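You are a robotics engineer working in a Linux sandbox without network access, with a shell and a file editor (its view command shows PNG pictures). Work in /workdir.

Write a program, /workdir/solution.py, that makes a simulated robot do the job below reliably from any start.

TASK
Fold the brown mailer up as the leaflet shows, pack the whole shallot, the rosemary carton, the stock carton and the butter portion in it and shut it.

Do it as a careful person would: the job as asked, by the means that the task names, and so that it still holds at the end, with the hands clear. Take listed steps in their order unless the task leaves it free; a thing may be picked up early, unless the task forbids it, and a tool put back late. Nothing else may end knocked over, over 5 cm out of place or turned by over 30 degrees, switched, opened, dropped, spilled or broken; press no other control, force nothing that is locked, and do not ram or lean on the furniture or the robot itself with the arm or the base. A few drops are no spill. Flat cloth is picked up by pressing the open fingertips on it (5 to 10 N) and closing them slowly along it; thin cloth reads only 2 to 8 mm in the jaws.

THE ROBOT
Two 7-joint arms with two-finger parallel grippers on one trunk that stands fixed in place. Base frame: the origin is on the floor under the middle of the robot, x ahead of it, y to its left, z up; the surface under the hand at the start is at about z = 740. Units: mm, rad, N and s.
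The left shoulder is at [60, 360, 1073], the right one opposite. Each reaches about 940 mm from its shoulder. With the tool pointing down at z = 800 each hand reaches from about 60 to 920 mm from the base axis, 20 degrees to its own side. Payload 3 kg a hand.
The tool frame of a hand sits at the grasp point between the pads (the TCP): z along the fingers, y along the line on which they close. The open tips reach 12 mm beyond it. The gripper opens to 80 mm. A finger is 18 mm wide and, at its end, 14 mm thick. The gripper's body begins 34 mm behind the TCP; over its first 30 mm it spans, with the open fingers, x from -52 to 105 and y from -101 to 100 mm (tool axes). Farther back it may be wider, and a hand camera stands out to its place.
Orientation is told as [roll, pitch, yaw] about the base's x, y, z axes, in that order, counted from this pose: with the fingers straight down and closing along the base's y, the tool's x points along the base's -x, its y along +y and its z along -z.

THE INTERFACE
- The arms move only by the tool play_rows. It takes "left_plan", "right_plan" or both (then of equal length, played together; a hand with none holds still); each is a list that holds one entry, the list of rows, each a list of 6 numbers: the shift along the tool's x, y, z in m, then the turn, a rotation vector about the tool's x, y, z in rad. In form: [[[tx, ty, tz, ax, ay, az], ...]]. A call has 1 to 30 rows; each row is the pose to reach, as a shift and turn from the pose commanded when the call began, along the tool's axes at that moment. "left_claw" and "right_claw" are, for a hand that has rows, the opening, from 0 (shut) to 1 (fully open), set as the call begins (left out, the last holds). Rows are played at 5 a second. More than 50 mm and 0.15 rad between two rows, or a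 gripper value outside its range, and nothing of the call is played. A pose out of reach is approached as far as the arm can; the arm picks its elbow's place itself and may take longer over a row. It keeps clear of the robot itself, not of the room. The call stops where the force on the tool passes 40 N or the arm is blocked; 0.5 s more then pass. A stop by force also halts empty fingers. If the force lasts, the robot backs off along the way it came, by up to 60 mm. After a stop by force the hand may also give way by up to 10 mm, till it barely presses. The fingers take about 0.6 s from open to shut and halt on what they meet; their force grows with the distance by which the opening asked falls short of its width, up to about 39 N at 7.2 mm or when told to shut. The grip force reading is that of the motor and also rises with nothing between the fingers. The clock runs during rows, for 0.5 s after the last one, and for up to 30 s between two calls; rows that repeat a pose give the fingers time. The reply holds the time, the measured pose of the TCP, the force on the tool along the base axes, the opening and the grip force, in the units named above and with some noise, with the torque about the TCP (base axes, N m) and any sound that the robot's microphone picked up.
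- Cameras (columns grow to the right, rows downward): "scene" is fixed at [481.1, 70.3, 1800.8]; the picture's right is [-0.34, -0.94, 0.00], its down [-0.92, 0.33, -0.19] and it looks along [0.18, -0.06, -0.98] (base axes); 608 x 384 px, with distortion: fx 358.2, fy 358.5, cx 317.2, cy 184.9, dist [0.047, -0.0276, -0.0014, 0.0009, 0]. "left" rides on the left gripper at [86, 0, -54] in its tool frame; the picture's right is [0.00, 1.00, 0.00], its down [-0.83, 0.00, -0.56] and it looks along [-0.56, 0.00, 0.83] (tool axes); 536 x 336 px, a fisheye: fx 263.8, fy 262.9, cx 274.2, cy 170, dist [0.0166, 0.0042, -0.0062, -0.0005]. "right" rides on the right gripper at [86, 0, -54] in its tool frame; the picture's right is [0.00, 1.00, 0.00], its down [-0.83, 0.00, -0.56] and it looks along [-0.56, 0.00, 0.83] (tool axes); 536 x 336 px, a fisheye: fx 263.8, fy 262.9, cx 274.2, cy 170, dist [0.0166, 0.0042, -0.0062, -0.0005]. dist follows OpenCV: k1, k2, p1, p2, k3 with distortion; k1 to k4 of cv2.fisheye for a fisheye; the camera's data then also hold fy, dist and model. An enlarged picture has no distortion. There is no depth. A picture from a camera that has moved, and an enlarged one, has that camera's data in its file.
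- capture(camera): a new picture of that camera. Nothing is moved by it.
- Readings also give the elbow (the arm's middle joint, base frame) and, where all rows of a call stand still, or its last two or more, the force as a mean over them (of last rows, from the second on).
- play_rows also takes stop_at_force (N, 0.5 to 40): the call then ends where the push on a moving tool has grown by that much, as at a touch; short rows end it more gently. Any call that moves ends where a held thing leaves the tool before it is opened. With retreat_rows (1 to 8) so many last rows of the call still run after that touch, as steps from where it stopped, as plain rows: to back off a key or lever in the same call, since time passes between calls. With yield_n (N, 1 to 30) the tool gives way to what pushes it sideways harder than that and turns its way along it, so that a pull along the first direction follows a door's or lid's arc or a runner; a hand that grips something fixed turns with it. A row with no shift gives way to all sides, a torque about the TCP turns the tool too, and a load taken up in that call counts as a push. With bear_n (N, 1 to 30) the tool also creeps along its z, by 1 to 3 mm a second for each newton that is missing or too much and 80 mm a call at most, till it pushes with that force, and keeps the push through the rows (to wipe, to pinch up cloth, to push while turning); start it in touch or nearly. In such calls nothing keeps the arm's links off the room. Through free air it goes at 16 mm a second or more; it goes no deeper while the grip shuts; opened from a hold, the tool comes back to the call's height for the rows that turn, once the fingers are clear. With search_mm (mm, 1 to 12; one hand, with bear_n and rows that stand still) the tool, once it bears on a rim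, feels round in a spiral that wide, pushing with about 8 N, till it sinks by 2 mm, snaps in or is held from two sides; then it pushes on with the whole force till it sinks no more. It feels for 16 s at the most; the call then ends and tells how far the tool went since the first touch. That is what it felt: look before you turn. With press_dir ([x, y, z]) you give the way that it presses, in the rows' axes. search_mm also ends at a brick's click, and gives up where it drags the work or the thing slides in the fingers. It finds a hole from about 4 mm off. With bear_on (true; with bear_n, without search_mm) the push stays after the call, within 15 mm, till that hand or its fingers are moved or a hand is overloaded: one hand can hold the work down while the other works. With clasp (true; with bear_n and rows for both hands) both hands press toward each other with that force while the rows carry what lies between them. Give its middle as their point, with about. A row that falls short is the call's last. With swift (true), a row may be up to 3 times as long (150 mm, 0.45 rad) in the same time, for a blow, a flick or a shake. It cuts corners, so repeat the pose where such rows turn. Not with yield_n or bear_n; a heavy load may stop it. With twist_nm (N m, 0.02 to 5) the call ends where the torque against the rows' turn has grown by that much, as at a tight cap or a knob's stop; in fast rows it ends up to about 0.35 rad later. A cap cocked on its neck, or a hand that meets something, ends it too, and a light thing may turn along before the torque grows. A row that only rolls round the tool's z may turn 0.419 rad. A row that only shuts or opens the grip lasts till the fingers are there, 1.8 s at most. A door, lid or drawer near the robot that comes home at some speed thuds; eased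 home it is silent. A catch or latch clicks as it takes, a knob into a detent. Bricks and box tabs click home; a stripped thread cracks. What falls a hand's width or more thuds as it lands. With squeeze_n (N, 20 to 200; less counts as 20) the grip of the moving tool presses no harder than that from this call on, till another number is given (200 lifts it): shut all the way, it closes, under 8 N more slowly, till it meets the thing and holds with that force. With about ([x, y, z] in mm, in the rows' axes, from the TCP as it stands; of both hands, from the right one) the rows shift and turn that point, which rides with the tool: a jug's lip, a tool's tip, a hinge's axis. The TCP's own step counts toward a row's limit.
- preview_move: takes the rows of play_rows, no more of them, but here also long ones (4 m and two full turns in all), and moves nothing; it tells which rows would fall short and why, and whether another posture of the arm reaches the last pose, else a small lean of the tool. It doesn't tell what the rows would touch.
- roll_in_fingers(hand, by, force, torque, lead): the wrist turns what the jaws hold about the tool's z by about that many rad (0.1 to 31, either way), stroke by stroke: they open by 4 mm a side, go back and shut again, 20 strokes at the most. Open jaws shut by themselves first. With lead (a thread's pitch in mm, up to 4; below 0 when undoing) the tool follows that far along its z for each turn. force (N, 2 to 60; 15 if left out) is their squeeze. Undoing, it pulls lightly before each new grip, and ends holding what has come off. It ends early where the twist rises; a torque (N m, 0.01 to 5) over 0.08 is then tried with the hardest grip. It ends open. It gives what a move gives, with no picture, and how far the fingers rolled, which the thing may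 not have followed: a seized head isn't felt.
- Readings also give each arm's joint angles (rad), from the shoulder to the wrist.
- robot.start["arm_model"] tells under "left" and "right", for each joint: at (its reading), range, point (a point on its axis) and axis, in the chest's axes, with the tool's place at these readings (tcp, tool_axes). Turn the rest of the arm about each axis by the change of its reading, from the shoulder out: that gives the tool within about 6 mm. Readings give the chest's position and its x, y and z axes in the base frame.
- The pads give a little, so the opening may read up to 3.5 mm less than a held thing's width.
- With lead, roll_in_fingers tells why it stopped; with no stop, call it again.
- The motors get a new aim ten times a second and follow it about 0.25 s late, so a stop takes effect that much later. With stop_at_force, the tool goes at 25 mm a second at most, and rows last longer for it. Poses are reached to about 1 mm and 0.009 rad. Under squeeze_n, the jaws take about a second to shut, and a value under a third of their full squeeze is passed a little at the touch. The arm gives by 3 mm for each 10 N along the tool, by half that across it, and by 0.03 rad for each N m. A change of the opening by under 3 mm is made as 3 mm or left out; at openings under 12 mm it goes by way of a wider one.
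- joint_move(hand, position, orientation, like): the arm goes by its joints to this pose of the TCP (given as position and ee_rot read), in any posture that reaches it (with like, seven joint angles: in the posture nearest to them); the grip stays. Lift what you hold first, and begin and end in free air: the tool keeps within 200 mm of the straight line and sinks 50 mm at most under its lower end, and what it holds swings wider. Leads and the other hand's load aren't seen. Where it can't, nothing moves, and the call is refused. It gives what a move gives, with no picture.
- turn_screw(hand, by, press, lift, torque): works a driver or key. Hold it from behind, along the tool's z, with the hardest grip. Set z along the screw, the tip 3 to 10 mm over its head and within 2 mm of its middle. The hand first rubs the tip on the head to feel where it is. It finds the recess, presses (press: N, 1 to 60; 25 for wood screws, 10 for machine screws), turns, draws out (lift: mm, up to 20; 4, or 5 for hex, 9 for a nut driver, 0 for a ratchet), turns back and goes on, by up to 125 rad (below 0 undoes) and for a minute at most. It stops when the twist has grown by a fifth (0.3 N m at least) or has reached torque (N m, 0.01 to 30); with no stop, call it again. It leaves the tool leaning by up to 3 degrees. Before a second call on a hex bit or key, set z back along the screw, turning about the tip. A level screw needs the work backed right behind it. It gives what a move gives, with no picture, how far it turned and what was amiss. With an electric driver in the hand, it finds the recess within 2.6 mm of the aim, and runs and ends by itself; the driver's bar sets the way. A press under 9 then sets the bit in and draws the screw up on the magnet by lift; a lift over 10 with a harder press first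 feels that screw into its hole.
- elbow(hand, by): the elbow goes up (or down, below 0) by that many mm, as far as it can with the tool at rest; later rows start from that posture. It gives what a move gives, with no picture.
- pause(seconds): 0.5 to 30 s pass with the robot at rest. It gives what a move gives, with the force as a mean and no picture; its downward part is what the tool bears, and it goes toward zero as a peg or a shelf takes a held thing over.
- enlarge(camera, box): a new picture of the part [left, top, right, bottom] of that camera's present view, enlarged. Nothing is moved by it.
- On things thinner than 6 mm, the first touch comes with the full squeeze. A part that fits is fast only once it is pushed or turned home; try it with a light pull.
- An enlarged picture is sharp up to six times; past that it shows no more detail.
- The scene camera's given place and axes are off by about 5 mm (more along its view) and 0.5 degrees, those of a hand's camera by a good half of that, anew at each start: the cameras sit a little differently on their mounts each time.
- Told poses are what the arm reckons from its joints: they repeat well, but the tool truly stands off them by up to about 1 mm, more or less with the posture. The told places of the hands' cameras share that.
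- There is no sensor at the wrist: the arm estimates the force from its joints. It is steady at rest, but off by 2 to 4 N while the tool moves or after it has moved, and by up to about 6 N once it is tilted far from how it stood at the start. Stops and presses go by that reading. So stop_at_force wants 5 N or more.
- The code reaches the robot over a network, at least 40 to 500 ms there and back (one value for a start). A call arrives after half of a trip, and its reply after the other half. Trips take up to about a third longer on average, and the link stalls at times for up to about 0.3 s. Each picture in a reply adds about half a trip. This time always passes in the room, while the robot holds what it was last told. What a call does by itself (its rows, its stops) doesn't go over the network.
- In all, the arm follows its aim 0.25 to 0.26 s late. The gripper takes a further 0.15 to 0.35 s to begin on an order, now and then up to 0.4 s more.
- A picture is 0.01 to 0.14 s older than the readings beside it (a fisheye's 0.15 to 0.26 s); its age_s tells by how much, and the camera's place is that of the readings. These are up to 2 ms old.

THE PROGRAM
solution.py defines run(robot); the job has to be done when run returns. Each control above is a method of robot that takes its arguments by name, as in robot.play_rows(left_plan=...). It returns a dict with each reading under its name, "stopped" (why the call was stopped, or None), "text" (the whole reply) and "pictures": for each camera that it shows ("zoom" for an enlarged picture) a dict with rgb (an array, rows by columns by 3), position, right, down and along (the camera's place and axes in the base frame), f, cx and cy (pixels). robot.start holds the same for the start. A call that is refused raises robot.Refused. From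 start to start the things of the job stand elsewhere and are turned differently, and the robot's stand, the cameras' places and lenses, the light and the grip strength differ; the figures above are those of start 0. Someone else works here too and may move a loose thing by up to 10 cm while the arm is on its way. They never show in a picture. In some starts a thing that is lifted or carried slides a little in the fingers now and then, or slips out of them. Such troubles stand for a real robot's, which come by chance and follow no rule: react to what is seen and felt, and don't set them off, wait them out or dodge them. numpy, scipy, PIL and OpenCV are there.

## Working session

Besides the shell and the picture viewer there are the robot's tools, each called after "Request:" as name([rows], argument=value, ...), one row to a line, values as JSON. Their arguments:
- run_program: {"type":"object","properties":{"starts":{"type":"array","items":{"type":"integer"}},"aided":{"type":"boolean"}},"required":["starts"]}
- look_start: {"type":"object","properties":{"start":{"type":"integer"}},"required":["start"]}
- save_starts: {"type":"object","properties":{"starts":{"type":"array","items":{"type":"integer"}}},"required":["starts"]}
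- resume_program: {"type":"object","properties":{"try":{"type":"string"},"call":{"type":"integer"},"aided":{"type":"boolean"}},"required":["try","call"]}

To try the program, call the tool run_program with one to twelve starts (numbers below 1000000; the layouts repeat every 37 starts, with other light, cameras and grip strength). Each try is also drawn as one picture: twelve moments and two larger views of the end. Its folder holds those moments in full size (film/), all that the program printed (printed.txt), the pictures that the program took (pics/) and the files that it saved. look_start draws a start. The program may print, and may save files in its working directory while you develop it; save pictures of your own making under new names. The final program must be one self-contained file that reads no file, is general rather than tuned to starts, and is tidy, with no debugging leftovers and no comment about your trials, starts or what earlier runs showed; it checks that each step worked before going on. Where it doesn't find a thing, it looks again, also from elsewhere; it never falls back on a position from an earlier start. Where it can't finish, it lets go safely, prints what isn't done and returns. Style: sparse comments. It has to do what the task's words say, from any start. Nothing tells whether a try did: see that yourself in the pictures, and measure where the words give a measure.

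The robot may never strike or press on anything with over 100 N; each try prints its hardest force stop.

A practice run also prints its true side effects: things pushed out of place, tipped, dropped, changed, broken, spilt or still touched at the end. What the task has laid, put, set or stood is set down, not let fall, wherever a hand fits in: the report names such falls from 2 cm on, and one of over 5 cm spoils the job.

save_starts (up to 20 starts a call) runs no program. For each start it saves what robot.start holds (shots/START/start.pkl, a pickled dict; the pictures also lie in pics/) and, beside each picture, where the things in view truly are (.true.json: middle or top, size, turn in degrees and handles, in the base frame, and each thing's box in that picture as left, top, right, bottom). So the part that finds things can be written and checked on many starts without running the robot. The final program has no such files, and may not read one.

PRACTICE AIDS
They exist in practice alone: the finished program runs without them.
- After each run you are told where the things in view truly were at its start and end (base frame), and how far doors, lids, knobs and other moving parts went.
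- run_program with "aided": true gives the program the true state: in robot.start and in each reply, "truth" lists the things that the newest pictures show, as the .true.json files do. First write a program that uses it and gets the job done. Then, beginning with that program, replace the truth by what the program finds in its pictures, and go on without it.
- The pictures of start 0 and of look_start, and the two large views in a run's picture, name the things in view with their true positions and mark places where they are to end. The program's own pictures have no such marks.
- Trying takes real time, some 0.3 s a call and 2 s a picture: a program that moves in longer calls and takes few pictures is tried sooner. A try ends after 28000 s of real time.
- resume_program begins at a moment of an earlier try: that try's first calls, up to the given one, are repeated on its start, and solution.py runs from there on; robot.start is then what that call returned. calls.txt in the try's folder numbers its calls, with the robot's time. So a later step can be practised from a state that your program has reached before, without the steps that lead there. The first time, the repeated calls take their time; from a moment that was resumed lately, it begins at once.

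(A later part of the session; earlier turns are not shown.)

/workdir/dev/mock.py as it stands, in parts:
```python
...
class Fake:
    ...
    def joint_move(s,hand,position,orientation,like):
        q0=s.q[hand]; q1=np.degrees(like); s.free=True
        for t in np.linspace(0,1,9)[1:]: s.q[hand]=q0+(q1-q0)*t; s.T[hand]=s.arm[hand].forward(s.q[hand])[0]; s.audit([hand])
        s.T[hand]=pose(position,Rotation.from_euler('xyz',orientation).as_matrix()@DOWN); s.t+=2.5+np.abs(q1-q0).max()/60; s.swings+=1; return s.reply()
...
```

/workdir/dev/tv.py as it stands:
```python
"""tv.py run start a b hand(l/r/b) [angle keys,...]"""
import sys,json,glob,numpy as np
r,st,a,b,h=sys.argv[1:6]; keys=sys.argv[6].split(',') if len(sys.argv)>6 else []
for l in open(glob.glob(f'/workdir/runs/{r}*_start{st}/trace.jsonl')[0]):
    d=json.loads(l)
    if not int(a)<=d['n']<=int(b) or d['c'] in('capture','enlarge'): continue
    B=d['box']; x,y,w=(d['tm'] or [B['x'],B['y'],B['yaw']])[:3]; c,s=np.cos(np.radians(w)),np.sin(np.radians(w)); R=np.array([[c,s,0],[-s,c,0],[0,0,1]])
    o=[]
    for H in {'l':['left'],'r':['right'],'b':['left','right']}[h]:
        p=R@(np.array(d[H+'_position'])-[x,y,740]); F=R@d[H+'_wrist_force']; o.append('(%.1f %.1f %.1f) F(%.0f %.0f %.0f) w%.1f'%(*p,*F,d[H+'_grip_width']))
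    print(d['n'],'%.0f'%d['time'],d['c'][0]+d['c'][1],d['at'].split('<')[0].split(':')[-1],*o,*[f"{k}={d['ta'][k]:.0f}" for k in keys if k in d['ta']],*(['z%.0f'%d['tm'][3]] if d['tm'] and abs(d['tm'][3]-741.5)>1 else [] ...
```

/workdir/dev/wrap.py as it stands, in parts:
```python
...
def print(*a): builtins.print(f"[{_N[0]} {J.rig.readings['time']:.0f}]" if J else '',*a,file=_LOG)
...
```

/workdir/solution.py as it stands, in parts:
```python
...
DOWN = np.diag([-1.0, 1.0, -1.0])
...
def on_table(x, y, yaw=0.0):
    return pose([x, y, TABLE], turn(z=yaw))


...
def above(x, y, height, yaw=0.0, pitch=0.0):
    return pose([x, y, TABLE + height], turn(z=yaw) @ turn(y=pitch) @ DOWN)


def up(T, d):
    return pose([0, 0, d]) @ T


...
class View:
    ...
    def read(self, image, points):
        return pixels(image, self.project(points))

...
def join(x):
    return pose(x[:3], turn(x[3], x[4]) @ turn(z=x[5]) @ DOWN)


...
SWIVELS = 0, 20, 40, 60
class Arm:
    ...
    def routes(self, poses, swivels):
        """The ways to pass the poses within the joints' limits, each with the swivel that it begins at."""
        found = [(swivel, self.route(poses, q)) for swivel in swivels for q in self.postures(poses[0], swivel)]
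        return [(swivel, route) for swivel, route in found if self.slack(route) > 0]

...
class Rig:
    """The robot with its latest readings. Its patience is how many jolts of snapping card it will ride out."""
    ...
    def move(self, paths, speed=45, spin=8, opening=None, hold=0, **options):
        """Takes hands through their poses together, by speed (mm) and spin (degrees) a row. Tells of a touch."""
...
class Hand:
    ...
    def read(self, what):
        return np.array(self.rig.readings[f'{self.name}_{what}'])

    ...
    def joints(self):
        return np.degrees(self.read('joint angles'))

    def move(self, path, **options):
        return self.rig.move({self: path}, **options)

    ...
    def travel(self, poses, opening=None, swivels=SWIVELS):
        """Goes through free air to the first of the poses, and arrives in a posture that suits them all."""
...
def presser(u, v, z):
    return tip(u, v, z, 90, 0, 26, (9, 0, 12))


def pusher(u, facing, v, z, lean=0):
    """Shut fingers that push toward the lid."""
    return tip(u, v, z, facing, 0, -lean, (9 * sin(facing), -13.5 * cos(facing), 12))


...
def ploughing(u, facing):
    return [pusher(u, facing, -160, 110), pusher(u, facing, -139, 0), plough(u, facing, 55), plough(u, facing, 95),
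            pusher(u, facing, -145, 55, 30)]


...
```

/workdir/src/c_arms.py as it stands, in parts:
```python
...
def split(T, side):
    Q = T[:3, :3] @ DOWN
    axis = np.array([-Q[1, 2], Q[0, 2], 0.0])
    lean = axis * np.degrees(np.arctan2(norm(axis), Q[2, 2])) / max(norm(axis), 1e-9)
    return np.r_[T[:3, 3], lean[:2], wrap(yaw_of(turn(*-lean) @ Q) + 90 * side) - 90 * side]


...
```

Request:
run_program(starts=[15,4,23,16,17,18], aided=true)

```text
start 15: the program ran to its end; ended at 241 s after 124 calls; force stops 0; side effects: none; picture: runs/084_start15/film.png
truly, at the start (base frame, mm): brown mailer middle [464.0, -96.0, 741.0], turned -69.0 degrees; whole shallot middle [567.0, 116.0, 755.0], turned -127.0 degrees; brown mailer inside top [467.0, -94.0, 743.0], turned -69.0 degrees; rosemary carton middle [612.0, 239.0, 751.0], turned 83.0 degrees; stock carton middle [393.0, -488.0, 751.0], turned -103.0 degrees; butter portion middle [626.0, -385.0, 751.0], turned -23.0 degrees; brown mailer right wall top middle [527.0, -258.0, 741.0], turned to 0.0 degrees (shut 90.0, open 0.0); brown mailer right inner wall middle [540.0, -290.0, 741.0], turned to 0.0 degrees (shut 90.0, open 0.0); brown mailer right front ear middle [421.0, -258.0, 741.0], turned to -0.0 degrees (shut 90.0, open 0.0); brown mailer right outer wall middle [515.0, -226.0, 741.0], turned to 0.0 degrees (shut 90.0, open 0.0); brown mailer left outer wall middle [413.0, 35.0, 741.0], turned to 0.0 degrees (shut 90.0, open 0.0); brown mailer left wall top middle [400.0, 67.0, 741.0], turned to 0.0 degrees (shut 90.0, open 0.0); brown mailer left inner wall middle [387.0, 99.0, 741.0], turned to 0.0 degrees (shut 90.0, open 0.0); brown mailer left back ear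 middle [507.0, 67.0, 741.0], turned to 0.0 degrees (shut 90.0, open 0.0); brown mailer right back ear middle [606.0, -186.0, 741.0], turned to 0.0 degrees (shut 90.0, open 0.0); brown mailer left front ear middle [322.0, -5.0, 741.0], turned to -0.0 degrees (shut 90.0, open 0.0)
truly, at the end (base frame, mm): brown mailer middle [464.0, -96.0, 741.0], turned -69.0 degrees; whole shallot middle [497.0, 340.0, 755.0], turned 179.0 degrees; brown mailer inside top [468.0, -95.0, 743.0], turned -69.0 degrees; rosemary carton middle [607.0, 352.0, 751.0], turned 0.0 degrees; stock carton middle [393.0, -488.0, 751.0], turned -103.0 degrees; butter portion middle [619.0, -400.0, 751.0], turned 0.0 degrees; decaf pod middle [432.0, 420.0, 762.0], turned 60.0 degrees; brown mailer right inner wall middle [540.0, -291.0, 742.0], turned to -0.0 degrees (shut 90.0, open 0.0); brown mailer right front ear middle [421.0, -259.0, 742.0], turned to 0.0 degrees (shut 90.0, open 0.0); brown mailer right wall top middle [528.0, -259.0, 742.0], turned to -0.0 degrees (shut 90.0, open 0.0); brown mailer right outer wall middle [515.0, -227.0, 742.0], turned to 0.0 degrees (shut 90.0, open 0.0); dark roast pod middle [350.0, 420.0, 762.0], turned -40.0 degrees; dark roast pod middle [432.0, 500.0, 762.0], turned 10.0 degrees; decaf pod middle [350.0, 500.0, 762.0], turned -90.0 degrees; brown mailer right back ear middle [606.0, -187.0, 742.0], turned to 0.0 degrees (shut 90.0, open 0.0); brown mailer front wall middle [371.0, -133.0, 742.0], turned to 0.0 degrees (shut 90.0, open 0.0)
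truly, parts that move: brown mailer right wall top turns from 90 (shut) to 0 (open) degrees: 0 at the start, 0 to 0 on the way, -0 at the end; brown mailer right inner wall turns from 90 (shut) to 0 (open) degrees: 0 at the start, 0 to 0 on the way, -0 at the end; brown mailer right front ear turns from 90 (shut) to 0 (open) degrees: -0 at the start, -0 to -0 on the way, 0 at the end; brown mailer right outer wall turns from 90 (shut) to 0 (open) degrees: 0 at the start, 0 to 0 on the way, 0 at the end; brown mailer left outer wall turns from 90 (shut) to 0 (open) degrees: 0 at the start, 0 to 0 on the way, 0 at the end; brown mailer left wall top turns from 90 (shut) to 0 (open) degrees: 0 at the start, 0 to 0 on the way, -0 at the end; brown mailer left inner wall turns from 90 (shut) to 0 (open) degrees: 0 at the start, 0 to 0 on the way, -0 at the end; brown mailer left back ear turns from 90 (shut) to 0 (open) degrees: 0 at the start, 0 to 0 on the way, 0 at the end

start 4: the program ran to its end; ended at 284 s after 154 calls; force stops 0; side effects: none; picture: runs/084_start4/film.png
truly, at the start (base frame, mm): brown mailer middle [421.0, -80.0, 742.0], turned -77.0 degrees; whole shallot middle [297.0, 252.0, 755.0], turned 99.0 degrees; brown mailer inside top [425.0, -79.0, 743.0], turned -77.0 degrees; rosemary carton middle [579.0, 259.0, 751.0], turned 64.0 degrees; stock carton middle [351.0, -477.0, 751.0], turned 61.0 degrees; butter portion middle [484.0, -396.0, 751.0], turned 87.0 degrees; brown mailer left back ear middle [488.0, 75.0, 742.0], turned to -0.0 degrees (shut 90.0, open 0.0); brown mailer left outer wall middle [390.0, 56.0, 742.0], turned to 0.0 degrees (shut 90.0, open 0.0); brown mailer left wall top middle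 [382.0, 90.0, 742.0], turned to -0.0 degrees (shut 90.0, open 0.0); brown mailer left lid wing middle [591.0, 82.0, 742.0], turned to 0.0 degrees (shut 90.0, open 0.0); brown mailer left inner wall middle [374.0, 124.0, 742.0], turned to -0.0 degrees (shut 90.0, open 0.0); brown mailer right inner wall middle [468.0, -284.0, 742.0], turned to -0.0 degrees (shut 90.0, open 0.0); brown mailer back wall middle [519.0, -58.0, 742.0], turned to 0.0 degrees (shut 90.0, open 0.0); brown mailer right wall top middle [460.0, -251.0, 742.0], turned to -0.0 degrees (shut 90.0, open 0.0); brown mailer right outer wall middle [452.0, -217.0, 742.0], turned to 0.0 degrees (shut 90.0, open 0.0); brown mailer right front ear middle [355.0, -235.0, 742.0], turned to -0.0 degrees (shut 90.0, open 0.0)
truly, at the end (base frame, mm): brown mailer middle [422.0, -81.0, 741.0], turned -77.0 degrees; whole shallot middle [621.0, 366.0, 755.0], turned -177.0 degrees; brown mailer inside top [426.0, -80.0, 743.0], turned -77.0 degrees; rosemary carton middle [498.0, 376.0, 751.0], turned 0.0 degrees; stock carton middle [392.0, -473.0, 751.0], turned 0.0 degrees; butter portion middle [484.0, -396.0, 751.0], turned 87.0 degrees; brown mailer right inner wall middle [468.0, -285.0, 742.0], turned to -0.0 degrees (shut 90.0, open 0.0); decaf pod middle [382.0, 420.0, 762.0], turned 60.0 degrees; brown mailer right wall top middle [461.0, -252.0, 742.0], turned to -0.0 degrees (shut 90.0, open 0.0); brown mailer right outer wall middle [453.0, -218.0, 742.0], turned to 0.0 degrees (shut 90.0, open 0.0); brown mailer right front ear middle [355.0, -236.0, 742.0], turned to 0.0 degrees (shut 90.0, open 0.0); brown mailer right back ear middle [549.0, -192.0, 742.0], turned to 0.0 degrees (shut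 90.0, open 0.0); dark roast pod middle [300.0, 420.0, 762.0], turned -40.0 degrees; dark roast pod middle [382.0, 500.0, 762.0], turned 10.0 degrees; green tower tier middle [520.0, 515.0, 752.0], turned -93.0 degrees; brown mailer left inner wall middle [375.0, 123.0, 742.0], turned to -0.0 degrees (shut 90.0, open 0.0)
truly, parts that move: brown mailer left back ear turns from 90 (shut) to 0 (open) degrees: -0 at the start, -0 to -0 on the way, 0 at the end; brown mailer left outer wall turns from 90 (shut) to 0 (open) degrees: 0 at the start, 0 to 0 on the way, 0 at the end; brown mailer left wall top turns from 90 (shut) to 0 (open) degrees: -0 at the start, -0 to -0 on the way, -0 at the end; brown mailer left lid wing turns from 90 (shut) to 0 (open) degrees: 0 at the start, 0 to 0 on the way, 0 at the end; brown mailer left inner wall turns from 90 (shut) to 0 (open) degrees: -0 at the start, -0 to -0 on the way, -0 at the end; brown mailer right inner wall turns from 90 (shut) to 0 (open) degrees: -0 at the start, -0 to -0 on the way, -0 at the end; brown mailer back wall turns from 90 (shut) to 0 (open) degrees: 0 at the start, 0 to 0 on the way, 0 at the end; brown mailer right wall top turns from 90 (shut) to 0 (open) degrees: -0 at the start, -0 to -0 on the way, -0 at the end

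start 23: the program ran to its end; ended at 422 s after 214 calls; force stops 1, the hardest at 40 N; side effects: none; picture: runs/084_start23/film.png
truly, at the start (base frame, mm): brown mailer middle [419.0, -19.0, 742.0], turned -134.0 degrees; whole shallot middle [255.0, 222.0, 755.0], turned -165.0 degrees; brown mailer inside top [422.0, -21.0, 743.0], turned -134.0 degrees; rosemary carton middle [521.0, 341.0, 751.0], turned -73.0 degrees; stock carton middle [448.0, -366.0, 751.0], turned 109.0 degrees; butter portion middle [338.0, -264.0, 751.0], turned -122.0 degrees; brown mailer left inner wall middle [564.0, 133.0, 742.0], turned to -0.0 degrees (shut 90.0, open 0.0); brown mailer tuck flap middle [633.0, -222.0, 742.0], turned to 0.0 degrees (shut 90.0, open 0.0); brown mailer left wall top middle [540.0, 108.0, 742.0], turned to -0.0 degrees (shut 90.0, open 0.0); brown mailer left outer wall middle [516.0, 83.0, 742.0], turned to 0.0 degrees (shut 90.0, open 0.0); leaflet middle [823.0, 68.0, 873.0], turned -87.0 degrees; brown mailer lid middle [564.0, -156.0, 742.0], turned to -0.0 degrees (shut 90.0, open 0.0); brown mailer left front ear middle [441.0, 148.0, 742.0], turned to -0.0 degrees (shut 90.0, open 0.0); brown mailer left back ear middle [585.0, 11.0, 742.0], turned to -0.0 degrees (shut 90.0, open 0.0); brown mailer right lid wing middle [482.0, -245.0, 742.0], turned to 0.0 degrees (shut 90.0, open 0.0); brown mailer left lid wing middle [648.0, -70.0, 742.0], turned to 0.0 degrees (shut 90.0, open 0.0)
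truly, at the end (base frame, mm): brown mailer middle [461.0, -126.0, 741.0], turned -1.0 degrees; whole shallot middle [456.0, 455.0, 755.0], turned 178.0 degrees; brown mailer inside top [461.0, -122.0, 743.0], turned -1.0 degrees; rosemary carton middle [498.0, 376.0, 751.0], turned 0.0 degrees; stock carton middle [394.0, -424.0, 751.0], turned -180.0 degrees; butter portion middle [502.0, -376.0, 751.0], turned -180.0 degrees; brown mailer front wall middle [460.0, -203.0, 772.0], turned to 74.7 degrees (shut 90.0, open 0.0); brown mailer left front ear middle [323.0, -201.0, 771.0], turned to 0.0 degrees (shut 90.0, open 0.0); brown mailer right front ear middle [596.0, -204.0, 771.0], turned to 0.0 degrees (shut 90.0, open 0.0); brown mailer left outer wall middle [321.0, -124.0, 742.0], turned to 0.1 degrees (shut 90.0, open 0.0); brown mailer back wall middle [462.0, -41.0, 769.0], turned to 60.1 degrees (shut 90.0, open 0.0); brown mailer left wall top middle [286.0, -124.0, 742.0], turned to -0.0 degrees (shut 90.0, open 0.0); brown mailer right outer wall middle [600.0, -128.0, 742.0], turned to 0.0 degrees (shut 90.0, open 0.0); brown mailer lid middle [462.0, 9.0, 854.0], turned to -0.3 degrees (shut 90.0, open 0.0); brown mailer left back ear middle [326.0, -40.0, 768.0], turned to 0.0 degrees (shut 90.0, open 0.0); brown mailer left inner wall middle [251.0, -123.0, 742.0], turned to -0.0 degrees (shut 90.0, open 0.0)
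truly, parts that move: brown mailer left inner wall turns from 90 (shut) to 0 (open) degrees: -0 at the start, -0 to -0 on the way, -0 at the end; brown mailer tuck flap turns from 90 (shut) to 0 (open) degrees: 0 at the start, -0.1 to 0 on the way, -0 at the end; brown mailer left wall top turns from 90 (shut) to 0 (open) degrees: -0 at the start, -0 to -0 on the way, -0 at the end; brown mailer left outer wall turns from 90 (shut) to 0 (open) degrees: 0 at the start, -1 to 0.4 on the way, 0.1 at the end; brown mailer lid turns from 90 (shut) to 0 (open) degrees: -0 at the start, -0.3 to 2.7 on the way, -0.3 at the end; brown mailer left front ear turns from 90 (shut) to 0 (open) degrees: -0 at the start, -0 to -0 on the way, 0 at the end; brown mailer left back ear turns from 90 (shut) to 0 (open) degrees: -0 at the start, -0 to 0.1 on the way, 0 at the end; brown mailer right lid wing turns from 90 (shut) to 0 (open) degrees: 0 at the start, 0 to 0.3 on the way, 0.3 at the end

start 16: the program ran to its end; ended at 282 s after 134 calls; force stops 0; side effects: none; picture: runs/084_start16/film.png
truly, at the start (base frame, mm): brown mailer middle [466.0, -16.0, 742.0], turned 22.0 degrees; whole shallot middle [398.0, 374.0, 755.0], turned 74.0 degrees; brown mailer inside top [465.0, -12.0, 743.0], turned 22.0 degrees; rosemary carton middle [566.0, 318.0, 751.0], turned 124.0 degrees; stock carton middle [572.0, -316.0, 751.0], turned 165.0 degrees; butter portion middle [415.0, -304.0, 751.0], turned 91.0 degrees; brown mailer right lid wing middle [503.0, 216.0, 742.0], turned to 0.0 degrees (shut 90.0, open 0.0); brown mailer right back ear middle [555.0, 127.0, 742.0], turned to -0.0 degrees (shut 90.0, open 0.0); brown mailer lid middle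 [392.0, 169.0, 742.0], turned to -0.0 degrees (shut 90.0, open 0.0); brown mailer right outer wall middle [596.0, 36.0, 742.0], turned to 0.0 degrees (shut 90.0, open 0.0); brown mailer back wall middle [429.0, 77.0, 742.0], turned to 0.0 degrees (shut 90.0, open 0.0); brown mailer right wall top middle [629.0, 49.0, 742.0], turned to -0.0 degrees (shut 90.0, open 0.0); brown mailer right inner wall middle [660.0, 62.0, 742.0], turned to -0.0 degrees (shut 90.0, open 0.0); brown mailer tuck flap middle [356.0, 257.0, 742.0], turned to 0.0 degrees (shut 90.0, open 0.0); brown mailer front wall middle [504.0, -109.0, 742.0], turned to -0.0 degrees (shut 90.0, open 0.0); brown mailer right front ear middle [630.0, -57.0, 742.0], turned to -0.0 degrees (shut 90.0, open 0.0)
truly, at the end (base frame, mm): brown mailer middle [482.0, -123.0, 741.0], turned 0.0 degrees; whole shallot middle [398.0, 374.0, 755.0], turned 74.0 degrees; brown mailer inside top [482.0, -119.0, 743.0], turned 0.0 degrees; rosemary carton middle [522.0, 377.0, 751.0], turned -179.0 degrees; stock carton middle [536.0, -364.0, 751.0], turned 180.0 degrees; butter portion middle [426.0, -376.0, 751.0], turned -180.0 degrees; brown mailer front wall middle [482.0, -200.0, 772.0], turned to 74.6 degrees (shut 90.0, open 0.0); brown mailer left front ear middle [346.0, -200.0, 771.0], turned to 0.0 degrees (shut 90.0, open 0.0); brown mailer right front ear middle [618.0, -200.0, 771.0], turned to 0.0 degrees (shut 90.0, open 0.0); brown mailer left outer wall middle [342.0, -123.0, 742.0], turned to 0.0 degrees (shut 90.0, open 0.0); brown mailer back wall middle [482.0, -38.0, 769.0], turned to 59.8 degrees (shut 90.0, open 0.0); brown mailer left wall top middle [307.0, -123.0, 742.0], turned to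 -0.0 degrees (shut 90.0, open 0.0); brown mailer right outer wall middle [622.0, -123.0, 742.0], turned to 0.1 degrees (shut 90.0, open 0.0); brown mailer lid middle [482.0, 12.0, 854.0], turned to -0.2 degrees (shut 90.0, open 0.0); brown mailer left back ear middle [346.0, -39.0, 768.0], turned to 0.1 degrees (shut 90.0, open 0.0); brown mailer left inner wall middle [273.0, -124.0, 742.0], turned to -0.0 degrees (shut 90.0, open 0.0)
truly, parts that move: brown mailer right lid wing turns from 90 (shut) to 0 (open) degrees: 0 at the start, 0 to 0 on the way, 0 at the end; brown mailer right back ear turns from 90 (shut) to 0 (open) degrees: -0 at the start, -0 to -0 on the way, 0 at the end; brown mailer lid turns from 90 (shut) to 0 (open) degrees: -0 at the start, -0.2 to 1.9 on the way, -0.2 at the end; brown mailer right outer wall turns from 90 (shut) to 0 (open) degrees: 0 at the start, 0 to 0.3 on the way, 0.1 at the end; brown mailer back wall turns from 90 (shut) to 0 (open) degrees: 0 at the start, 0 to 136.5 on the way, 59.8 at the end; brown mailer right wall top turns from 90 (shut) to 0 (open) degrees: -0 at the start, -0 to -0 on the way, -0 at the end; brown mailer right inner wall turns from 90 (shut) to 0 (open) degrees: -0 at the start, -0 to -0 on the way, -0 at the end; brown mailer tuck flap turns from 90 (shut) to 0 (open) degrees: 0 at the start, -0.1 to 0 on the way, -0 at the end

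start 17: the program ran to its end; ended at 369 s after 162 calls; force stops 1, the hardest at 40 N; side effects: none; picture: runs/084_start17/film.png
truly, at the start (base frame, mm): brown mailer middle [548.0, 68.0, 742.0], turned 161.0 degrees; whole shallot middle [399.0, 332.0, 755.0], turned 123.0 degrees; brown mailer inside top [547.0, 64.0, 743.0], turned 161.0 degrees; rosemary carton middle [529.0, 330.0, 751.0], turned -26.0 degrees; stock carton middle [359.0, -283.0, 751.0], turned -145.0 degrees; butter portion middle [482.0, -425.0, 751.0], turned 100.0 degrees; brown mailer right front ear middle [453.0, 207.0, 742.0], turned to -0.0 degrees (shut 90.0, open 0.0); brown mailer front wall middle [582.0, 162.0, 742.0], turned to -0.0 degrees (shut 90.0, open 0.0); brown mailer tuck flap middle [450.0, -210.0, 742.0], turned to 0.0 degrees (shut 90.0, open 0.0); brown mailer lid middle [482.0, -120.0, 742.0], turned to -0.0 degrees (shut 90.0, open 0.0); brown mailer left lid wing middle [595.0, -162.0, 742.0], turned to 0.0 degrees (shut 90.0, open 0.0); decaf pod middle [432.0, 470.0, 762.0], turned 60.0 degrees; brown mailer right outer wall middle [416.0, 114.0, 742.0], turned to 0.0 degrees (shut 90.0, open 0.0); brown mailer right wall top middle [383.0, 126.0, 742.0], turned to -0.0 degrees (shut 90.0, open 0.0); brown mailer right lid wing middle [367.0, -82.0, 742.0], turned to 0.0 degrees (shut 90.0, open 0.0); brown mailer left front ear middle [710.0, 116.0, 742.0], turned to -0.0 degrees (shut 90.0, open 0.0)
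truly, at the end (base frame, mm): brown mailer middle [479.0, 100.0, 741.0], turned 179.0 degrees; whole shallot middle [617.0, 364.0, 755.0], turned -176.0 degrees; brown mailer inside top [479.0, 96.0, 743.0], turned 179.0 degrees; rosemary carton middle [500.0, 376.0, 751.0], turned 0.0 degrees; stock carton middle [392.0, -436.0, 751.0], turned -180.0 degrees; butter portion middle [482.0, -425.0, 751.0], turned 100.0 degrees; brown mailer front wall middle [480.0, 178.0, 772.0], turned to 74.5 degrees (shut 90.0, open 0.0); brown mailer right front ear middle [344.0, 179.0, 771.0], turned to 0.0 degrees (shut 90.0, open 0.0); brown mailer left front ear middle [616.0, 176.0, 771.0], turned to -0.0 degrees (shut 90.0, open 0.0); brown mailer right outer wall middle [339.0, 102.0, 742.0], turned to 0.1 degrees (shut 90.0, open 0.0); brown mailer back wall middle [478.0, 17.0, 770.0], turned to 63.7 degrees (shut 90.0, open 0.0); brown mailer right wall top middle [304.0, 102.0, 742.0], turned to -0.0 degrees (shut 90.0, open 0.0); brown mailer lid middle [477.0, -27.0, 858.0], turned to -0.5 degrees (shut 90.0, open 0.0); brown mailer left outer wall middle [619.0, 99.0, 742.0], turned to 0.1 degrees (shut 90.0, open 0.0); brown mailer right back ear middle [342.0, 19.0, 769.0], turned to 0.0 degrees (shut 90.0, open 0.0); brown mailer right lid wing middle [357.0, -26.0, 860.0], turned to 0.1 degrees (shut 90.0, open 0.0)
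truly, parts that move: brown mailer right front ear turns from 90 (shut) to 0 (open) degrees: -0 at the start, -0 to -0 on the way, 0 at the end; brown mailer front wall turns from 90 (shut) to 0 (open) degrees: -0 at the start, -0 to 126.3 on the way, 74.5 at the end; brown mailer tuck flap turns from 90 (shut) to 0 (open) degrees: 0 at the start, -0.1 to 0 on the way, -0 at the end; brown mailer lid turns from 90 (shut) to 0 (open) degrees: -0 at the start, -0.5 to 2.9 on the way, -0.5 at the end; brown mailer left lid wing turns from 90 (shut) to 0 (open) degrees: 0 at the start, 0 to 0.1 on the way, 0.1 at the end; brown mailer right outer wall turns from 90 (shut) to 0 (open) degrees: 0 at the start, -1.1 to 0.5 on the way, 0.1 at the end; brown mailer right wall top turns from 90 (shut) to 0 (open) degrees: -0 at the start, -0 to -0 on the way, -0 at the end; brown mailer right lid wing turns from 90 (shut) to 0 (open) degrees: 0 at the start, 0 to 0.1 on the way, 0.1 at the end

start 18: the program ran to its end; ended at 293 s after 134 calls; force stops 0; side effects: none; picture: runs/084_start18/film.png
truly, at the start (base frame, mm): brown mailer middle [464.0, -54.0, 741.0], turned -81.0 degrees; whole shallot middle [444.0, 306.0, 755.0], turned 142.0 degrees; brown mailer inside top [468.0, -53.0, 743.0], turned -81.0 degrees; rosemary carton middle [630.0, 212.0, 751.0], turned 19.0 degrees; stock carton middle [461.0, -459.0, 751.0], turned 16.0 degrees; butter portion middle [557.0, -395.0, 751.0], turned 78.0 degrees; brown mailer left back ear middle [540.0, 97.0, 741.0], turned to 0.0 degrees (shut 90.0, open 0.0); brown mailer left lid wing middle [643.0, 98.0, 741.0], turned to 0.0 degrees (shut 90.0, open 0.0); brown mailer left wall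 top middle [436.0, 119.0, 741.0], turned to 0.0 degrees (shut 90.0, open 0.0); brown mailer left outer wall middle [441.0, 84.0, 741.0], turned to 0.0 degrees (shut 90.0, open 0.0); brown mailer left inner wall middle [430.0, 153.0, 741.0], turned to 0.0 degrees (shut 90.0, open 0.0); brown mailer back wall middle [564.0, -37.0, 741.0], turned to -0.0 degrees (shut 90.0, open 0.0); brown mailer lid middle [661.0, -21.0, 741.0], turned to -0.0 degrees (shut 90.0, open 0.0); brown mailer right inner wall middle [499.0, -260.0, 741.0], turned to 0.0 degrees (shut 90.0, open 0.0); brown mailer right wall top middle [493.0, -226.0, 741.0], turned to 0.0 degrees (shut 90.0, open 0.0); brown mailer right outer wall middle [487.0, -192.0, 741.0], turned to 0.0 degrees (shut 90.0, open 0.0)
truly, at the end (base frame, mm): brown mailer middle [475.0, 120.0, 741.0], turned 179.0 degrees; whole shallot middle [497.0, 364.0, 755.0], turned -178.0 degrees; brown mailer inside top [475.0, 116.0, 743.0], turned 179.0 degrees; rosemary carton middle [606.0, 376.0, 751.0], turned 0.0 degrees; stock carton middle [461.0, -459.0, 751.0], turned 16.0 degrees; butter portion middle [557.0, -395.0, 751.0], turned 78.0 degrees; brown mailer front wall middle [476.0, 198.0, 772.0], turned to 74.8 degrees (shut 90.0, open 0.0); brown mailer right front ear middle [340.0, 199.0, 771.0], turned to 0.0 degrees (shut 90.0, open 0.0); brown mailer left front ear middle [612.0, 196.0, 771.0], turned to -0.0 degrees (shut 90.0, open 0.0); brown mailer right outer wall middle [335.0, 122.0, 742.0], turned to 0.0 degrees (shut 90.0, open 0.0); brown mailer back wall middle [474.0, 35.0, 768.0], turned to 58.1 degrees (shut 90.0, open 0.0); brown mailer right wall top middle [300.0, 122.0, 742.0], turned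 to -0.0 degrees (shut 90.0, open 0.0); brown mailer left outer wall middle [615.0, 119.0, 742.0], turned to 0.2 degrees (shut 90.0, open 0.0); brown mailer lid middle [473.0, -18.0, 852.0], turned to -0.2 degrees (shut 90.0, open 0.0); brown mailer right back ear middle [338.0, 37.0, 767.0], turned to 0.1 degrees (shut 90.0, open 0.0); brown mailer right inner wall middle [266.0, 123.0, 742.0], turned to -0.0 degrees (shut 90.0, open 0.0)
truly, parts that move: brown mailer left back ear turns from 90 (shut) to 0 (open) degrees: 0 at the start, 0 to 0.1 on the way, 0.1 at the end; brown mailer left lid wing turns from 90 (shut) to 0 (open) degrees: 0 at the start, 0 to 0.1 on the way, 0.1 at the end; brown mailer left wall top turns from 90 (shut) to 0 (open) degrees: 0 at the start, 0 to 0 on the way, -0 at the end; brown mailer left outer wall turns from 90 (shut) to 0 (open) degrees: 0 at the start, 0 to 0.4 on the way, 0.2 at the end; brown mailer left inner wall turns from 90 (shut) to 0 (open) degrees: 0 at the start, 0 to 0 on the way, -0 at the end; brown mailer back wall turns from 90 (shut) to 0 (open) degrees: -0 at the start, -0 to 136.7 on the way, 58.1 at the end; brown mailer lid turns from 90 (shut) to 0 (open) degrees: -0 at the start, -0.2 to 3.7 on the way, -0.2 at the end; brown mailer right inner wall turns from 90 (shut) to 0 (open) degrees: 0 at the start, 0 to 0 on the way, -0 at the end
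```

```bash
cd /workdir; cat > dev/lg.sh <<'E'
for f in /workdir/runs/$1_start*/log.txt; do echo "## $(basename $(dirname $f))"; grep -E "Trouble|NOT DONE|DONE|  ! |Error|File " $f | grep -v "heard: click" | cut -c1-${2:-170} | awk '{k=$0; sub(/^\[[^]]*\]/,"",k); if(!s[k]++)print}' | head -${3:-10}; tail -1 $f | cut -c1-150; done
E
bash dev/lg.sh 084
```

```text
## 084_start15
[55 111] Trouble: joint_move was refused: it found no way there; nothing moved
[61 119]   ! back_off:1196<withdraw:1184 right hand out of reach, approached as far as the arm can: row 5 (row 5: the arm would meet the other arm; short by 10.0 mm and 0
[61 119] Trouble: a pose is out of reach
[78 155]   ! back_off:1196<withdraw:1184 right hand out of reach, approached as far as the arm can: row 5 (row 5: the arm would meet the other arm; short by 12.0 mm and 0
[95 191]   ! back_off:1196<withdraw:1184 right hand out of reach, approached as far as the arm can: row 5 (row 5: the arm would meet the other arm; short by 15.0 mm and 0
[118 241] NOT DONE raise the front wall
[118 241] NOT DONE raise the front wall
## 084_start16
[134 282]    ok cpu5 real367 (479 -126 0) err(-3.1 -3.0 0.1) front=78/75 back=60/60
## 084_start17
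[105 235]   ! drag:1541<raise_back:1562 stops so far: 1, the hardest at 40 N / stopped in row 21 (left hand): the force on the tool passed its limit at 40 N (the readings
[105 235] Trouble: stopped in row 21 (left hand): the force on the tool passed its limit at 40 N (the readings are from after the stop); the commanded pose is now the mea
[124 266] Trouble: missed the front wall
[162 367]    ok cpu6 real482 (479 102 179) err(-0.2 -2.0 -0.2) front=77/74 back=62/64
## 084_start18
[134 293]    ok cpu5 real431 (477 124 -181) err(-1.5 -3.6 -0.5) front=78/75 back=57/58
## 084_start23
[30 54] Trouble: missed the stock
[103 176]   ! lift_edge:1494<raise_front:1479 stops so far: 1, the hardest at 40 N / stopped in row 4 (left hand): the force on the tool passed its limit at 40 N (the rea
[103 176] Trouble: stopped in row 4 (left hand): the force on the tool passed its limit at 40 N (the readings are from after the stop); the commanded pose is now the meas
[139 252]   ! raise_front:1483 left hand out of reach, approached as far as the arm can: row 11 (row 11: the arm would meet the robot's body; short by 6.0 mm and 0.035 ra
[139 252] Trouble: a pose is out of reach
[142 255]   ! back_off:1196<withdraw:1184 left hand out of reach, approached as far as the arm can: row 1 (row 1: the arm would meet the robot's body; short by 14.0 mm an
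[214 422]    ok cpu11 real590 (458 -129 -1) err(-2.6 -3.5 -0.1) front=78/75 back=59/60
## 084_start4
[64 125] Trouble: joint_move was refused: it found no way there; nothing moved
[142 284] NOT DONE raise the front wall
[142 284] NOT DONE raise the front wall
```

```bash
cd /workdir; cat > dev/tq.py <<'E'
"""tq.py run start a b hand: joints"""
import sys,json,glob,numpy as np
r,st,a,b,h=sys.argv[1:6]
for l in open(glob.glob(f'/workdir/runs/{r}*_start{st}/trace.jsonl')[0]):
    d=json.loads(l)
    if not int(a)<=d['n']<=int(b) or d['c'] in('capture','enlarge'): continue
    print(d['n'],'%.0f'%d['time'],d['c'][:2],d['at'].split('<')[0],*[f"{np.round(d[H+'_position']).astype(int).tolist()} q{np.degrees(d[H+'_joint angles']).round().astype(int).tolist()}" for H in {'l':['left'],'r':['right'],'b':['left','right']}[h]],'STOP' if 'stopped' in d['note'] else '')
E
python3 dev/tq.py 084 15 50 56 b; python3 dev/tq.py 084 4 60 65 b; echo; python3 dev/tv.py 084 17 98 128 l front;  sed -n 1,30p runs/084_start17/log.txt | cut -c1-150 | tail -14
```

```text
50 102 jo raise_front:1473 [462, -56, 865] q[-18, 56, 65, 110, -31, 59, -98] [340, -580, 1050] q[-17, -34, -28, 152, 5, 63, -103] 
51 103 pl raise_front:1473 [462, -56, 865] q[-18, 56, 65, 110, -31, 59, -98] [340, -580, 1050] q[-17, -34, -28, 152, 5, 63, -103] 
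52 104 pl raise_front:1474 [462, -56, 768] q[-12, 63, 56, 107, -36, 52, -100] [340, -580, 1050] q[-17, -34, -28, 152, 5, 63, -103] 
53 106 pl raise_front:1475 [463, -56, 758] q[-11, 64, 55, 107, -37, 51, -100] [339, -580, 1050] q[-17, -34, -28, 152, 5, 63, -103] 
54 109 jo raise_front:1476 [463, -56, 758] q[-11, 64, 55, 107, -37, 51, -100] [314, -352, 971] q[-29, -28, 41, 156, 1, 78, -78] 
55 111 jo raise_front:1476 [463, -56, 758] q[-11, 64, 55, 107, -37, 51, -100] [302, -238, 931] q[-28, -19, 67, 151, -1, 77, -69] 
56 112 pa withdraw:1182 [463, -56, 758] q[-11, 64, 55, 107, -37, 51, -100] [302, -238, 932] q[-28, -20, 67, 151, -1, 77, -69] 
60 118 jo raise_front:1476 [425, -40, 758] q[-13, 63, 56, 113, -39, 52, -104] [349, -395, 995] q[-47, -21, 48, 146, -2, 85, -69] 
61 121 jo raise_front:1476 [425, -40, 758] q[-13, 63, 56, 113, -39, 52, -104] [354, -303, 968] q[-87, 23, 108, 142, -26, 93, -31] 
62 122 jo raise_front:1476 [425, -40, 758] q[-13, 63, 56, 113, -39, 52, -104] [358, -211, 910] q[-93, 45, 109, 163, -58, 53, -6] 
63 124 jo raise_front:1476 [425, -40, 758] q[-13, 63, 56, 113, -39, 52, -104] [300, -146, 901] q[-78, 47, 108, 165, -61, 53, -4] 
64 125 jo raise_front:1476 [425, -40, 758] q[-13, 63, 56, 113, -39, 52, -104] [273, -113, 897] q[-69, 46, 106, 164, -61, 52, -3] 
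65 126 pa withdraw:1182 [425, -40, 758] q[-13, 63, 56, 113, -39, 52, -104] [272, -113, 897] q[-69, 46, 106, 164, -61, 52, -4] 

100 216 pl 1522 (-26.8 -120.5 79.6) F(-0 -0 -1) w32.4 front=55  
101 218 pl 1523 (-27.2 -98.3 45.8) F(-1 1 -1) w32.4 front=55  
102 220 pl 1524 (-27.2 -98.4 46.2) F(-1 1 -1) w2.7 front=56  
103 223 pl 1538 (-27.0 -70.9 55.0) F(-0 -1 0) w2.7 front=87  
104 230 pl 1541 (-26.8 -71.1 57.7) F(-0 0 -2) w2.7 front=86 z743  
105 235 pl 1541 (-26.8 -71.2 55.4) F(1 1 -0) w2.7 front=87  STOP
106 236 pa 1182 (-26.9 -71.3 55.5) F(1 1 -0) w2.7 front=87  
107 238 pl 1193 (-26.6 -71.4 60.7) F(3 1 -2) w2.7 front=85 z745  
108 240 pl 1195 (-26.2 -88.7 60.7) F(2 1 -2) w22.7 front=60 z743  
109 242 pl 1196 (-26.5 -93.4 130.5) F(0 -0 -2) w22.7 front=55  
110 243 pl 1197 (-25.5 -93.4 199.7) F(0 0 -1) w22.7 front=55  
111 246 jo 1174 (13.3 -218.3 280.1) F(-1 -2 -4) w22.7 front=55  
112 248 pl 1174 (13.2 -218.3 280.0) F(-0 -2 -4) w79.7 front=55  
113 250 jo 1174 (12.1 -218.5 280.0) F(-1 -2 -4) w79.7 front=55  
114 251 pl 1174 (12.1 -218.4 280.0) F(-1 -2 -4) w79.7 front=55  
117 257 jo 1518 (24.8 -49.7 170.6) F(-0 -1 -1) w79.7 front=55  
118 259 pl 1518 (24.9 -49.9 170.5) F(-0 -1 -1) w31.6 front=55  
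119 260 pl 1519 (25.5 -50.5 139.6) F(2 1 -2) w31.6 front=55  
122 262 pl 1522 (23.8 -66.9 95.2) F(-1 1 -1) w31.6 front=55  
123 264 pl 1523 (23.7 -68.0 54.6) F(-1 -1 2) w31.6 front=52  
124 266 pl 1524 (23.7 -68.1 54.7) F(-1 -1 2) w0.0 front=52  
125 267 pa 1182 (23.7 -68.1 54.7) F(-1 -1 2) w0.0 front=52  
126 269 pl 1193 (23.8 -68.4 60.7) F(-1 1 -1) w0.0 front=52  
127 270 pl 1196 (24.0 -67.4 130.4) F(1 3 -1) w0.0 front=52  
128 272 pl 1197 (23.9 -68.1 310.3) F(-1 1 -2) w0.0 front=52  
[77 173]   obs check:1269<raise_front:1486 sh0.99 n253 sp0.4 (548 66 161) err(-0.2 1.4 0.1) front=55/55
[88 193]    ok cpu10 real208 (548 66 161) err(-0.2 1.5 0.1) front=55/55
[88 193] == 2 raise the back wall
[99 214]   obs confirm:1264<pinch:1520 sh1.00 n344 sp0.6 (549 67 161) err(-0.9 -0.4 -0.0) front=57/55
[105 235]   ! drag:1541<raise_back:1562 stops so far: 1, the hardest at 40 N / stopped in row 21 (left hand): the force on the tool passed its limit a
[105 235] Trouble: stopped in row 21 (left hand): the force on the tool passed its limit at 40 N (the readings are from after the stop); the commanded
[116 251]   obs 1948 sh1.00 n433 sp0.5 (480 100 179) err(-0.7 0.6 -0.0) front=98/55 back=0
[121 260]   obs confirm:1264<pinch:1520 sh0.85 n273 sp0.5 (481 101 179) err(-1.9 0.4 -0.3) front=91/55 back=0/-0
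[124 266] Trouble: missed the front wall
[134 280]   obs 1948 sh1.00 n497 sp0.4 (480 100 179) err(-0.8 0.6 -0.0) front=52/52 back=0
[138 286]   obs confirm:1264<pinch:1520 sh0.99 n355 sp0.5 (481 101 179) err(-1.5 -0.3 -0.2) front=53/52 back=0
[145 295]   obs confirm:1264<raise_back:1579 sh1.00 n317 sp0.5 (480 101 179) err(-0.7 0.1 -0.3) front=56/54 back=0/0
[162 367]   obs check:1269<raise_back:1594 sh0.98 n312 sp0.6 (479 102 179) err(-0.2 -2.0 -0.2) front=77/74 back=62/64
[162 367]    ok cpu6 real482 (479 102 179) err(-0.2 -2.0 -0.2) front=77/74 back=62/64
```

```bash
cd /workdir; sed -n 1,14p runs/084_start23/log.txt | cut -c1-150; python3 dev/tv.py 084 23 22 31 r; python3 dev/tv.py 084 23 92 104 b front;  python3 dev/tq.py 084 23 96 104 l; python3 dev/tq.py 084 23 128 140 l
```

```text
[0 0] == 0 find the mailer and the groceries
[11 10]   item butter (335 -264 57) w38 sc0.65 err(-3.1 -0.4 -1)
[11 10]   item shallot (259 222 13) w34 sc1.00 err(4.4 0.3 -2)
[11 10]    ok cpu3 real20 (418 -20 226) err(1.3 0.1 -0.2) 
[11 10] == 1 raise the front wall
[13 22]   item rosemary (522 340 107) w45 sc1.00 err(0.5 -1.5 -0)
[27 46]   item stock (447 -367 109) w34 sc1.00 err(-0.7 -1.3 -0)
[30 54] Trouble: missed the stock
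[39 63]   obs clear_way:1351<raise_front:1467 sh1.00 n456 sp0.3 (419 -19 226) err(0.5 0.2 -0.4) front=2
[42 67]   item stock None 
[50 74]   item stock (382 -420 115) w34 sc1.00 err(-2.7 0.4 -1)
[52 78]   item stock (383 -419 116) w34 sc1.00 err(-2.0 1.4 -0)
[66 103]   item shallot (256 221 15) w34 sc1.00 err(1.5 -1.0 -0)
[78 131]   item butter (335 -265 57) w38 sc1.00 err(-2.6 -1.3 -1)
22 39 pl 1174 (0.6 305.8 259.9) F(1 0 -2) w80.0  
23 42 jo 1295 (116.5 283.0 212.6) F(2 -1 1) w80.0  
24 43 jo 1295 (175.2 271.4 188.6) F(-1 -2 2) w80.0  
25 45 jo 1295 (233.6 258.8 134.3) F(-0 0 1) w80.0  
26 46 pl 1295 (233.5 258.9 135.4) F(0 0 -0) w56.1  
28 48 pl 1301 (233.3 260.1 59.9) F(1 -1 1) w56.1  
29 50 pl 1304 (232.9 260.8 24.0) F(-2 1 2) w56.1  
30 54 pl 1306 (232.6 260.4 24.0) F(-1 2 2) w0.0  
31 55 pa 1182 (232.6 260.4 24.0) F(-1 2 2) w0.0  
92 159 jo 1473 (-378.6 -470.3 310.4) F(-0 -0 2) w79.7 (-37.2 13.0 125.3) F(0 2 -2) w79.4 front=-0  
93 160 pl 1473 (-378.8 -470.5 310.3) F(-1 -0 2) w79.7 (-37.1 12.9 125.0) F(0 2 -1) w79.4 front=-0  
94 162 pl 1474 (-378.8 -470.7 310.3) F(-1 -1 1) w79.7 (-37.2 12.5 28.3) F(0 3 1) w79.4 front=-0  
95 163 pl 1475 (-378.6 -470.6 310.4) F(-1 -0 1) w79.7 (-37.4 12.7 17.7) F(5 0 18) w79.7 front=0  
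96 166 jo 1476 (-208.3 -321.9 231.5) F(-0 1 2) w79.7 (-37.4 12.7 17.7) F(5 -0 17) w79.7 front=0  
97 169 jo 1476 (-38.5 -173.4 122.1) F(1 1 -0) w79.7 (-37.5 12.7 17.7) F(5 0 18) w79.7 front=0  
98 170 pl 1476 (-38.0 -173.0 122.2) F(1 1 -0) w0.0 (-37.4 12.6 17.7) F(5 0 18) w79.7 front=0  
101 173 pl 1491 (-38.8 -150.6 20.0) F(1 -1 1) w0.0 (-37.4 12.6 17.7) F(5 -0 18) w79.7 front=0  
102 174 pl 1492 (-38.6 -151.0 14.9) F(1 -2 1) w0.0 (-37.5 12.6 17.7) F(5 -0 18) w79.7 front=0  
103 176 pl 1494 (-38.6 -148.9 12.7) F(0 0 2) w0.0 (-37.5 12.7 17.9) F(1 1 3) w79.4 front=0  STOP
104 177 pa 1182 (-38.6 -148.9 12.6) F(1 -0 2) w0.0 (-37.5 12.7 17.9) F(1 1 3) w79.4 front=0  
96 166 jo raise_front:1476 [330, 354, 972] q[36, -56, -46, 170, -33, 63, -69] 
97 169 jo raise_front:1476 [320, 129, 862] q[115, -37, -87, 160, -64, 43, -49] 
98 170 pl raise_front:1476 [320, 128, 862] q[115, -37, -87, 160, -64, 43, -49] 
101 173 pl lift_edge:1491 [337, 113, 760] q[146, -43, -122, 150, -84, 35, -35] 
102 174 pl lift_edge:1492 [337, 114, 755] q[147, -43, -123, 149, -86, 35, -34] 
103 176 pl lift_edge:1494 [338, 112, 753] q[147, -44, -123, 149, -86, 36, -34] STOP
104 177 pa withdraw:1182 [338, 112, 753] q[147, -44, -123, 149, -86, 36, -34] 
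130 221 pl lift_edge:1491 [338, 113, 760] q[146, -43, -122, 150, -84, 35, -36] 
131 222 pl lift_edge:1492 [337, 113, 755] q[147, -43, -123, 149, -85, 35, -35] 
132 224 pl lift_edge:1494 [338, 112, 753] q[148, -44, -124, 149, -85, 35, -35] 
133 226 pl lift_edge:1495 [343, 109, 753] q[148, -45, -123, 148, -85, 36, -35] 
134 230 pl lift_edge:1498 [354, 98, 792] q[143, -41, -115, 149, -75, 39, -42] 
135 232 pl lift_edge:1499 [329, 121, 797] q[137, -37, -112, 155, -76, 35, -41] 
136 234 pl raise_front:1480 [336, 114, 756] q[147, -43, -123, 149, -85, 36, -35] 
137 238 pl raise_front:1481 [388, 65, 797] q[139, -50, -116, 147, -131, 32, -2] 
138 249 pa raise_front:1482 [388, 65, 797] q[139, -50, -116, 147, -131, 32, -2] 
139 252 pl raise_front:1483 [323, 126, 841] q[123, -23, -101, 162, -95, 16, -23] 
140 253 pa withdraw:1182 [324, 126, 841] q[123, -23, -101, 162, -96, 16, -22] 
```

```bash
cd /workdir; python3 - <<'E'
src=''.join(open(f'/workdir/src/{f}.py').read() for f in ('a_geom','b_vision','c_arms','d_poses'))
src+='''
def run(robot):
    rig=Rig(robot); L,R=rig.left,rig.right; out=open('probe.txt','w',buffering=1)
    def say(*a): print(*a,file=out)
    def jm(h,T,q):
        try:
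            r=robot.joint_move(hand=h.name,position=T[:3,3].tolist(),like=np.radians(q).tolist(),orientation=Rotation.from_matrix(T[:3,:3]@DOWN).as_euler('xyz').tolist())
            rig.readings.update(r); h.aim=T; say('ok',np.round(q),h.joints().round())
        except robot.Refused as e: say('REFUSED',np.round(q),e)
    def rows(h,P):
        try: h.move(P); say('rows ok',h.joints().round())
        except Failed as e: say('rows',e,h.joints().round(),[l for l in rig.readings['text'].split('\\n') if 'reach' in l])
    M=on_table(422,-81,283)
    for other in (0,1):
        R.travel(above(340,-580,310,60,-20),80,(0,20))
        if other: L.travel(up(M@presser(-38,15,0),12),80,[50])
        else: L.travel(above(340,580,310,-60,-20),80,(0,20))
        say('other',other,L.joints().round())
        for f in (0,180):
            for sw,r in R.arm.routes(M@ploughing(-38,f),SWIVELS):
                say(f,sw); jm(R,M@ploughing(-38,f)[0],r[0])
        R.travel(above(360,-260,170,-70),80,(40,))
        rows(R,[M@pusher(-38,0,-160,110)]); rows(R,[M@pusher(-38,0,-139,30)]); rows(R,[M@pusher(-38,0,-145,55,30)]); rows(R,[M@pusher(-38,0,-139,60)])
        rows(R,[above(360,-260,170,-70)])
'''
open('solution.py','w').write(src)
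E
```

```text
(no output)
```

Request:
run_program(starts=[30], aided=true)

```text
start 30: the program crashed; ended at 37 s after 11 calls; force stops 0; side effects: none; picture: runs/085_start30/film.png
truly, at the start (base frame, mm): brown mailer middle [567.0, -3.0, 742.0], turned 128.0 degrees; whole shallot middle [552.0, 348.0, 755.0], turned 35.0 degrees; brown mailer inside top [564.0, -6.0, 743.0], turned 128.0 degrees; rosemary carton middle [462.0, 319.0, 751.0], turned 103.0 degrees; stock carton middle [415.0, -323.0, 751.0], turned 92.0 degrees; butter portion middle [536.0, -365.0, 751.0], turned -98.0 degrees; purple basil seedling middle [650.0, -520.0, 791.0], turned -90.0 degrees; rosemary seedling middle [555.0, -520.0, 791.0], turned -90.0 degrees; brown mailer left back ear middle [572.0, -171.0, 742.0], turned to -0.0 degrees (shut 90.0, open 0.0); brown mailer left lid wing middle [482.0, -222.0, 742.0], turned to -0.0 degrees (shut 90.0, open 0.0); brown mailer right front ear middle [563.0, 165.0, 742.0], turned to -0.0 degrees (shut 90.0, open 0.0); golden thyme seedling middle [460.0, -520.0, 791.0], turned -90.0 degrees; brown mailer left inner wall middle [695.0, -169.0, 742.0], turned to -0.0 degrees (shut 90.0, open 0.0); brown mailer right inner wall middle [439.0, 162.0, 742.0], turned to -0.0 degrees (shut 90.0, open 0.0); brown mailer left wall top middle [674.0, -141.0, 742.0], turned to -0.0 degrees (shut 90.0, open 0.0); brown mailer right wall top middle [460.0, 135.0, 742.0], turned to -0.0 degrees (shut 90.0, open 0.0)
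truly, at the end (base frame, mm): brown mailer middle [567.0, -3.0, 742.0], turned 128.0 degrees; whole shallot middle [552.0, 348.0, 755.0], turned 35.0 degrees; brown mailer inside top [564.0, -6.0, 743.0], turned 128.0 degrees; rosemary carton middle [462.0, 319.0, 751.0], turned 103.0 degrees; stock carton middle [415.0, -323.0, 751.0], turned 92.0 degrees; butter portion middle [536.0, -365.0, 751.0], turned -98.0 degrees; brown mailer right lid wing middle [334.0, -31.0, 742.0], turned to -0.0 degrees (shut 90.0, open 0.0); brown mailer tuck flap middle [334.0, -183.0, 741.0], turned to 0.0 degrees (shut 90.0, open 0.0); brown mailer lid middle [410.0, -125.0, 742.0], turned to -0.0 degrees (shut 90.0, open 0.0); brown mailer right back ear middle [406.0, 44.0, 742.0], turned to -0.0 degrees (shut 90.0, open 0.0); brown mailer back wall middle [488.0, -65.0, 742.0], turned to 0.0 degrees (shut 90.0, open 0.0); brown mailer left lid wing middle [482.0, -222.0, 742.0], turned to -0.0 degrees (shut 90.0, open 0.0); dark roast pod middle [450.0, 570.0, 762.0], turned -40.0 degrees; decaf pod middle [450.0, 650.0, 762.0], turned -90.0 degrees; brown mailer right outer wall middle [482.0, 108.0, 742.0], turned to 0.0 degrees (shut 90.0, open 0.0); brown mailer right wall top middle [460.0, 135.0, 742.0], turned to -0.0 degrees (shut 90.0, open 0.0)
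truly, parts that move: brown mailer left back ear turns from 90 (shut) to 0 (open) degrees: -0 at the start, -0 to -0 on the way, -0 at the end; brown mailer left lid wing turns from 90 (shut) to 0 (open) degrees: -0 at the start, -0 to -0 on the way, -0 at the end; brown mailer right front ear turns from 90 (shut) to 0 (open) degrees: -0 at the start, -0 to -0 on the way, -0 at the end; brown mailer left inner wall turns from 90 (shut) to 0 (open) degrees: -0 at the start, -0 to -0 on the way, -0 at the end; brown mailer right inner wall turns from 90 (shut) to 0 (open) degrees: -0 at the start, -0 to -0 on the way, -0 at the end; brown mailer left wall top turns from 90 (shut) to 0 (open) degrees: -0 at the start, -0 to -0 on the way, -0 at the end; brown mailer right wall top turns from 90 (shut) to 0 (open) degrees: -0 at the start, -0 to -0 on the way, -0 at the end; brown mailer right outer wall turns from 90 (shut) to 0 (open) degrees: 0 at the start, 0 to 0 on the way, 0 at the end
Traceback (most recent call last):
  File "solution.py", line 1008, in run
    R.travel(above(360,-260,170,-70),80,(40,))
    ~~~~~~~~^^^^^^^^^^^^^^^^^^^^^^^^^^^^^^^^^^
  File "solution.py", line 791, in travel
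    raise Failed('a pose is out of reach')
<run_path>.Failed: a pose is out of reach
```

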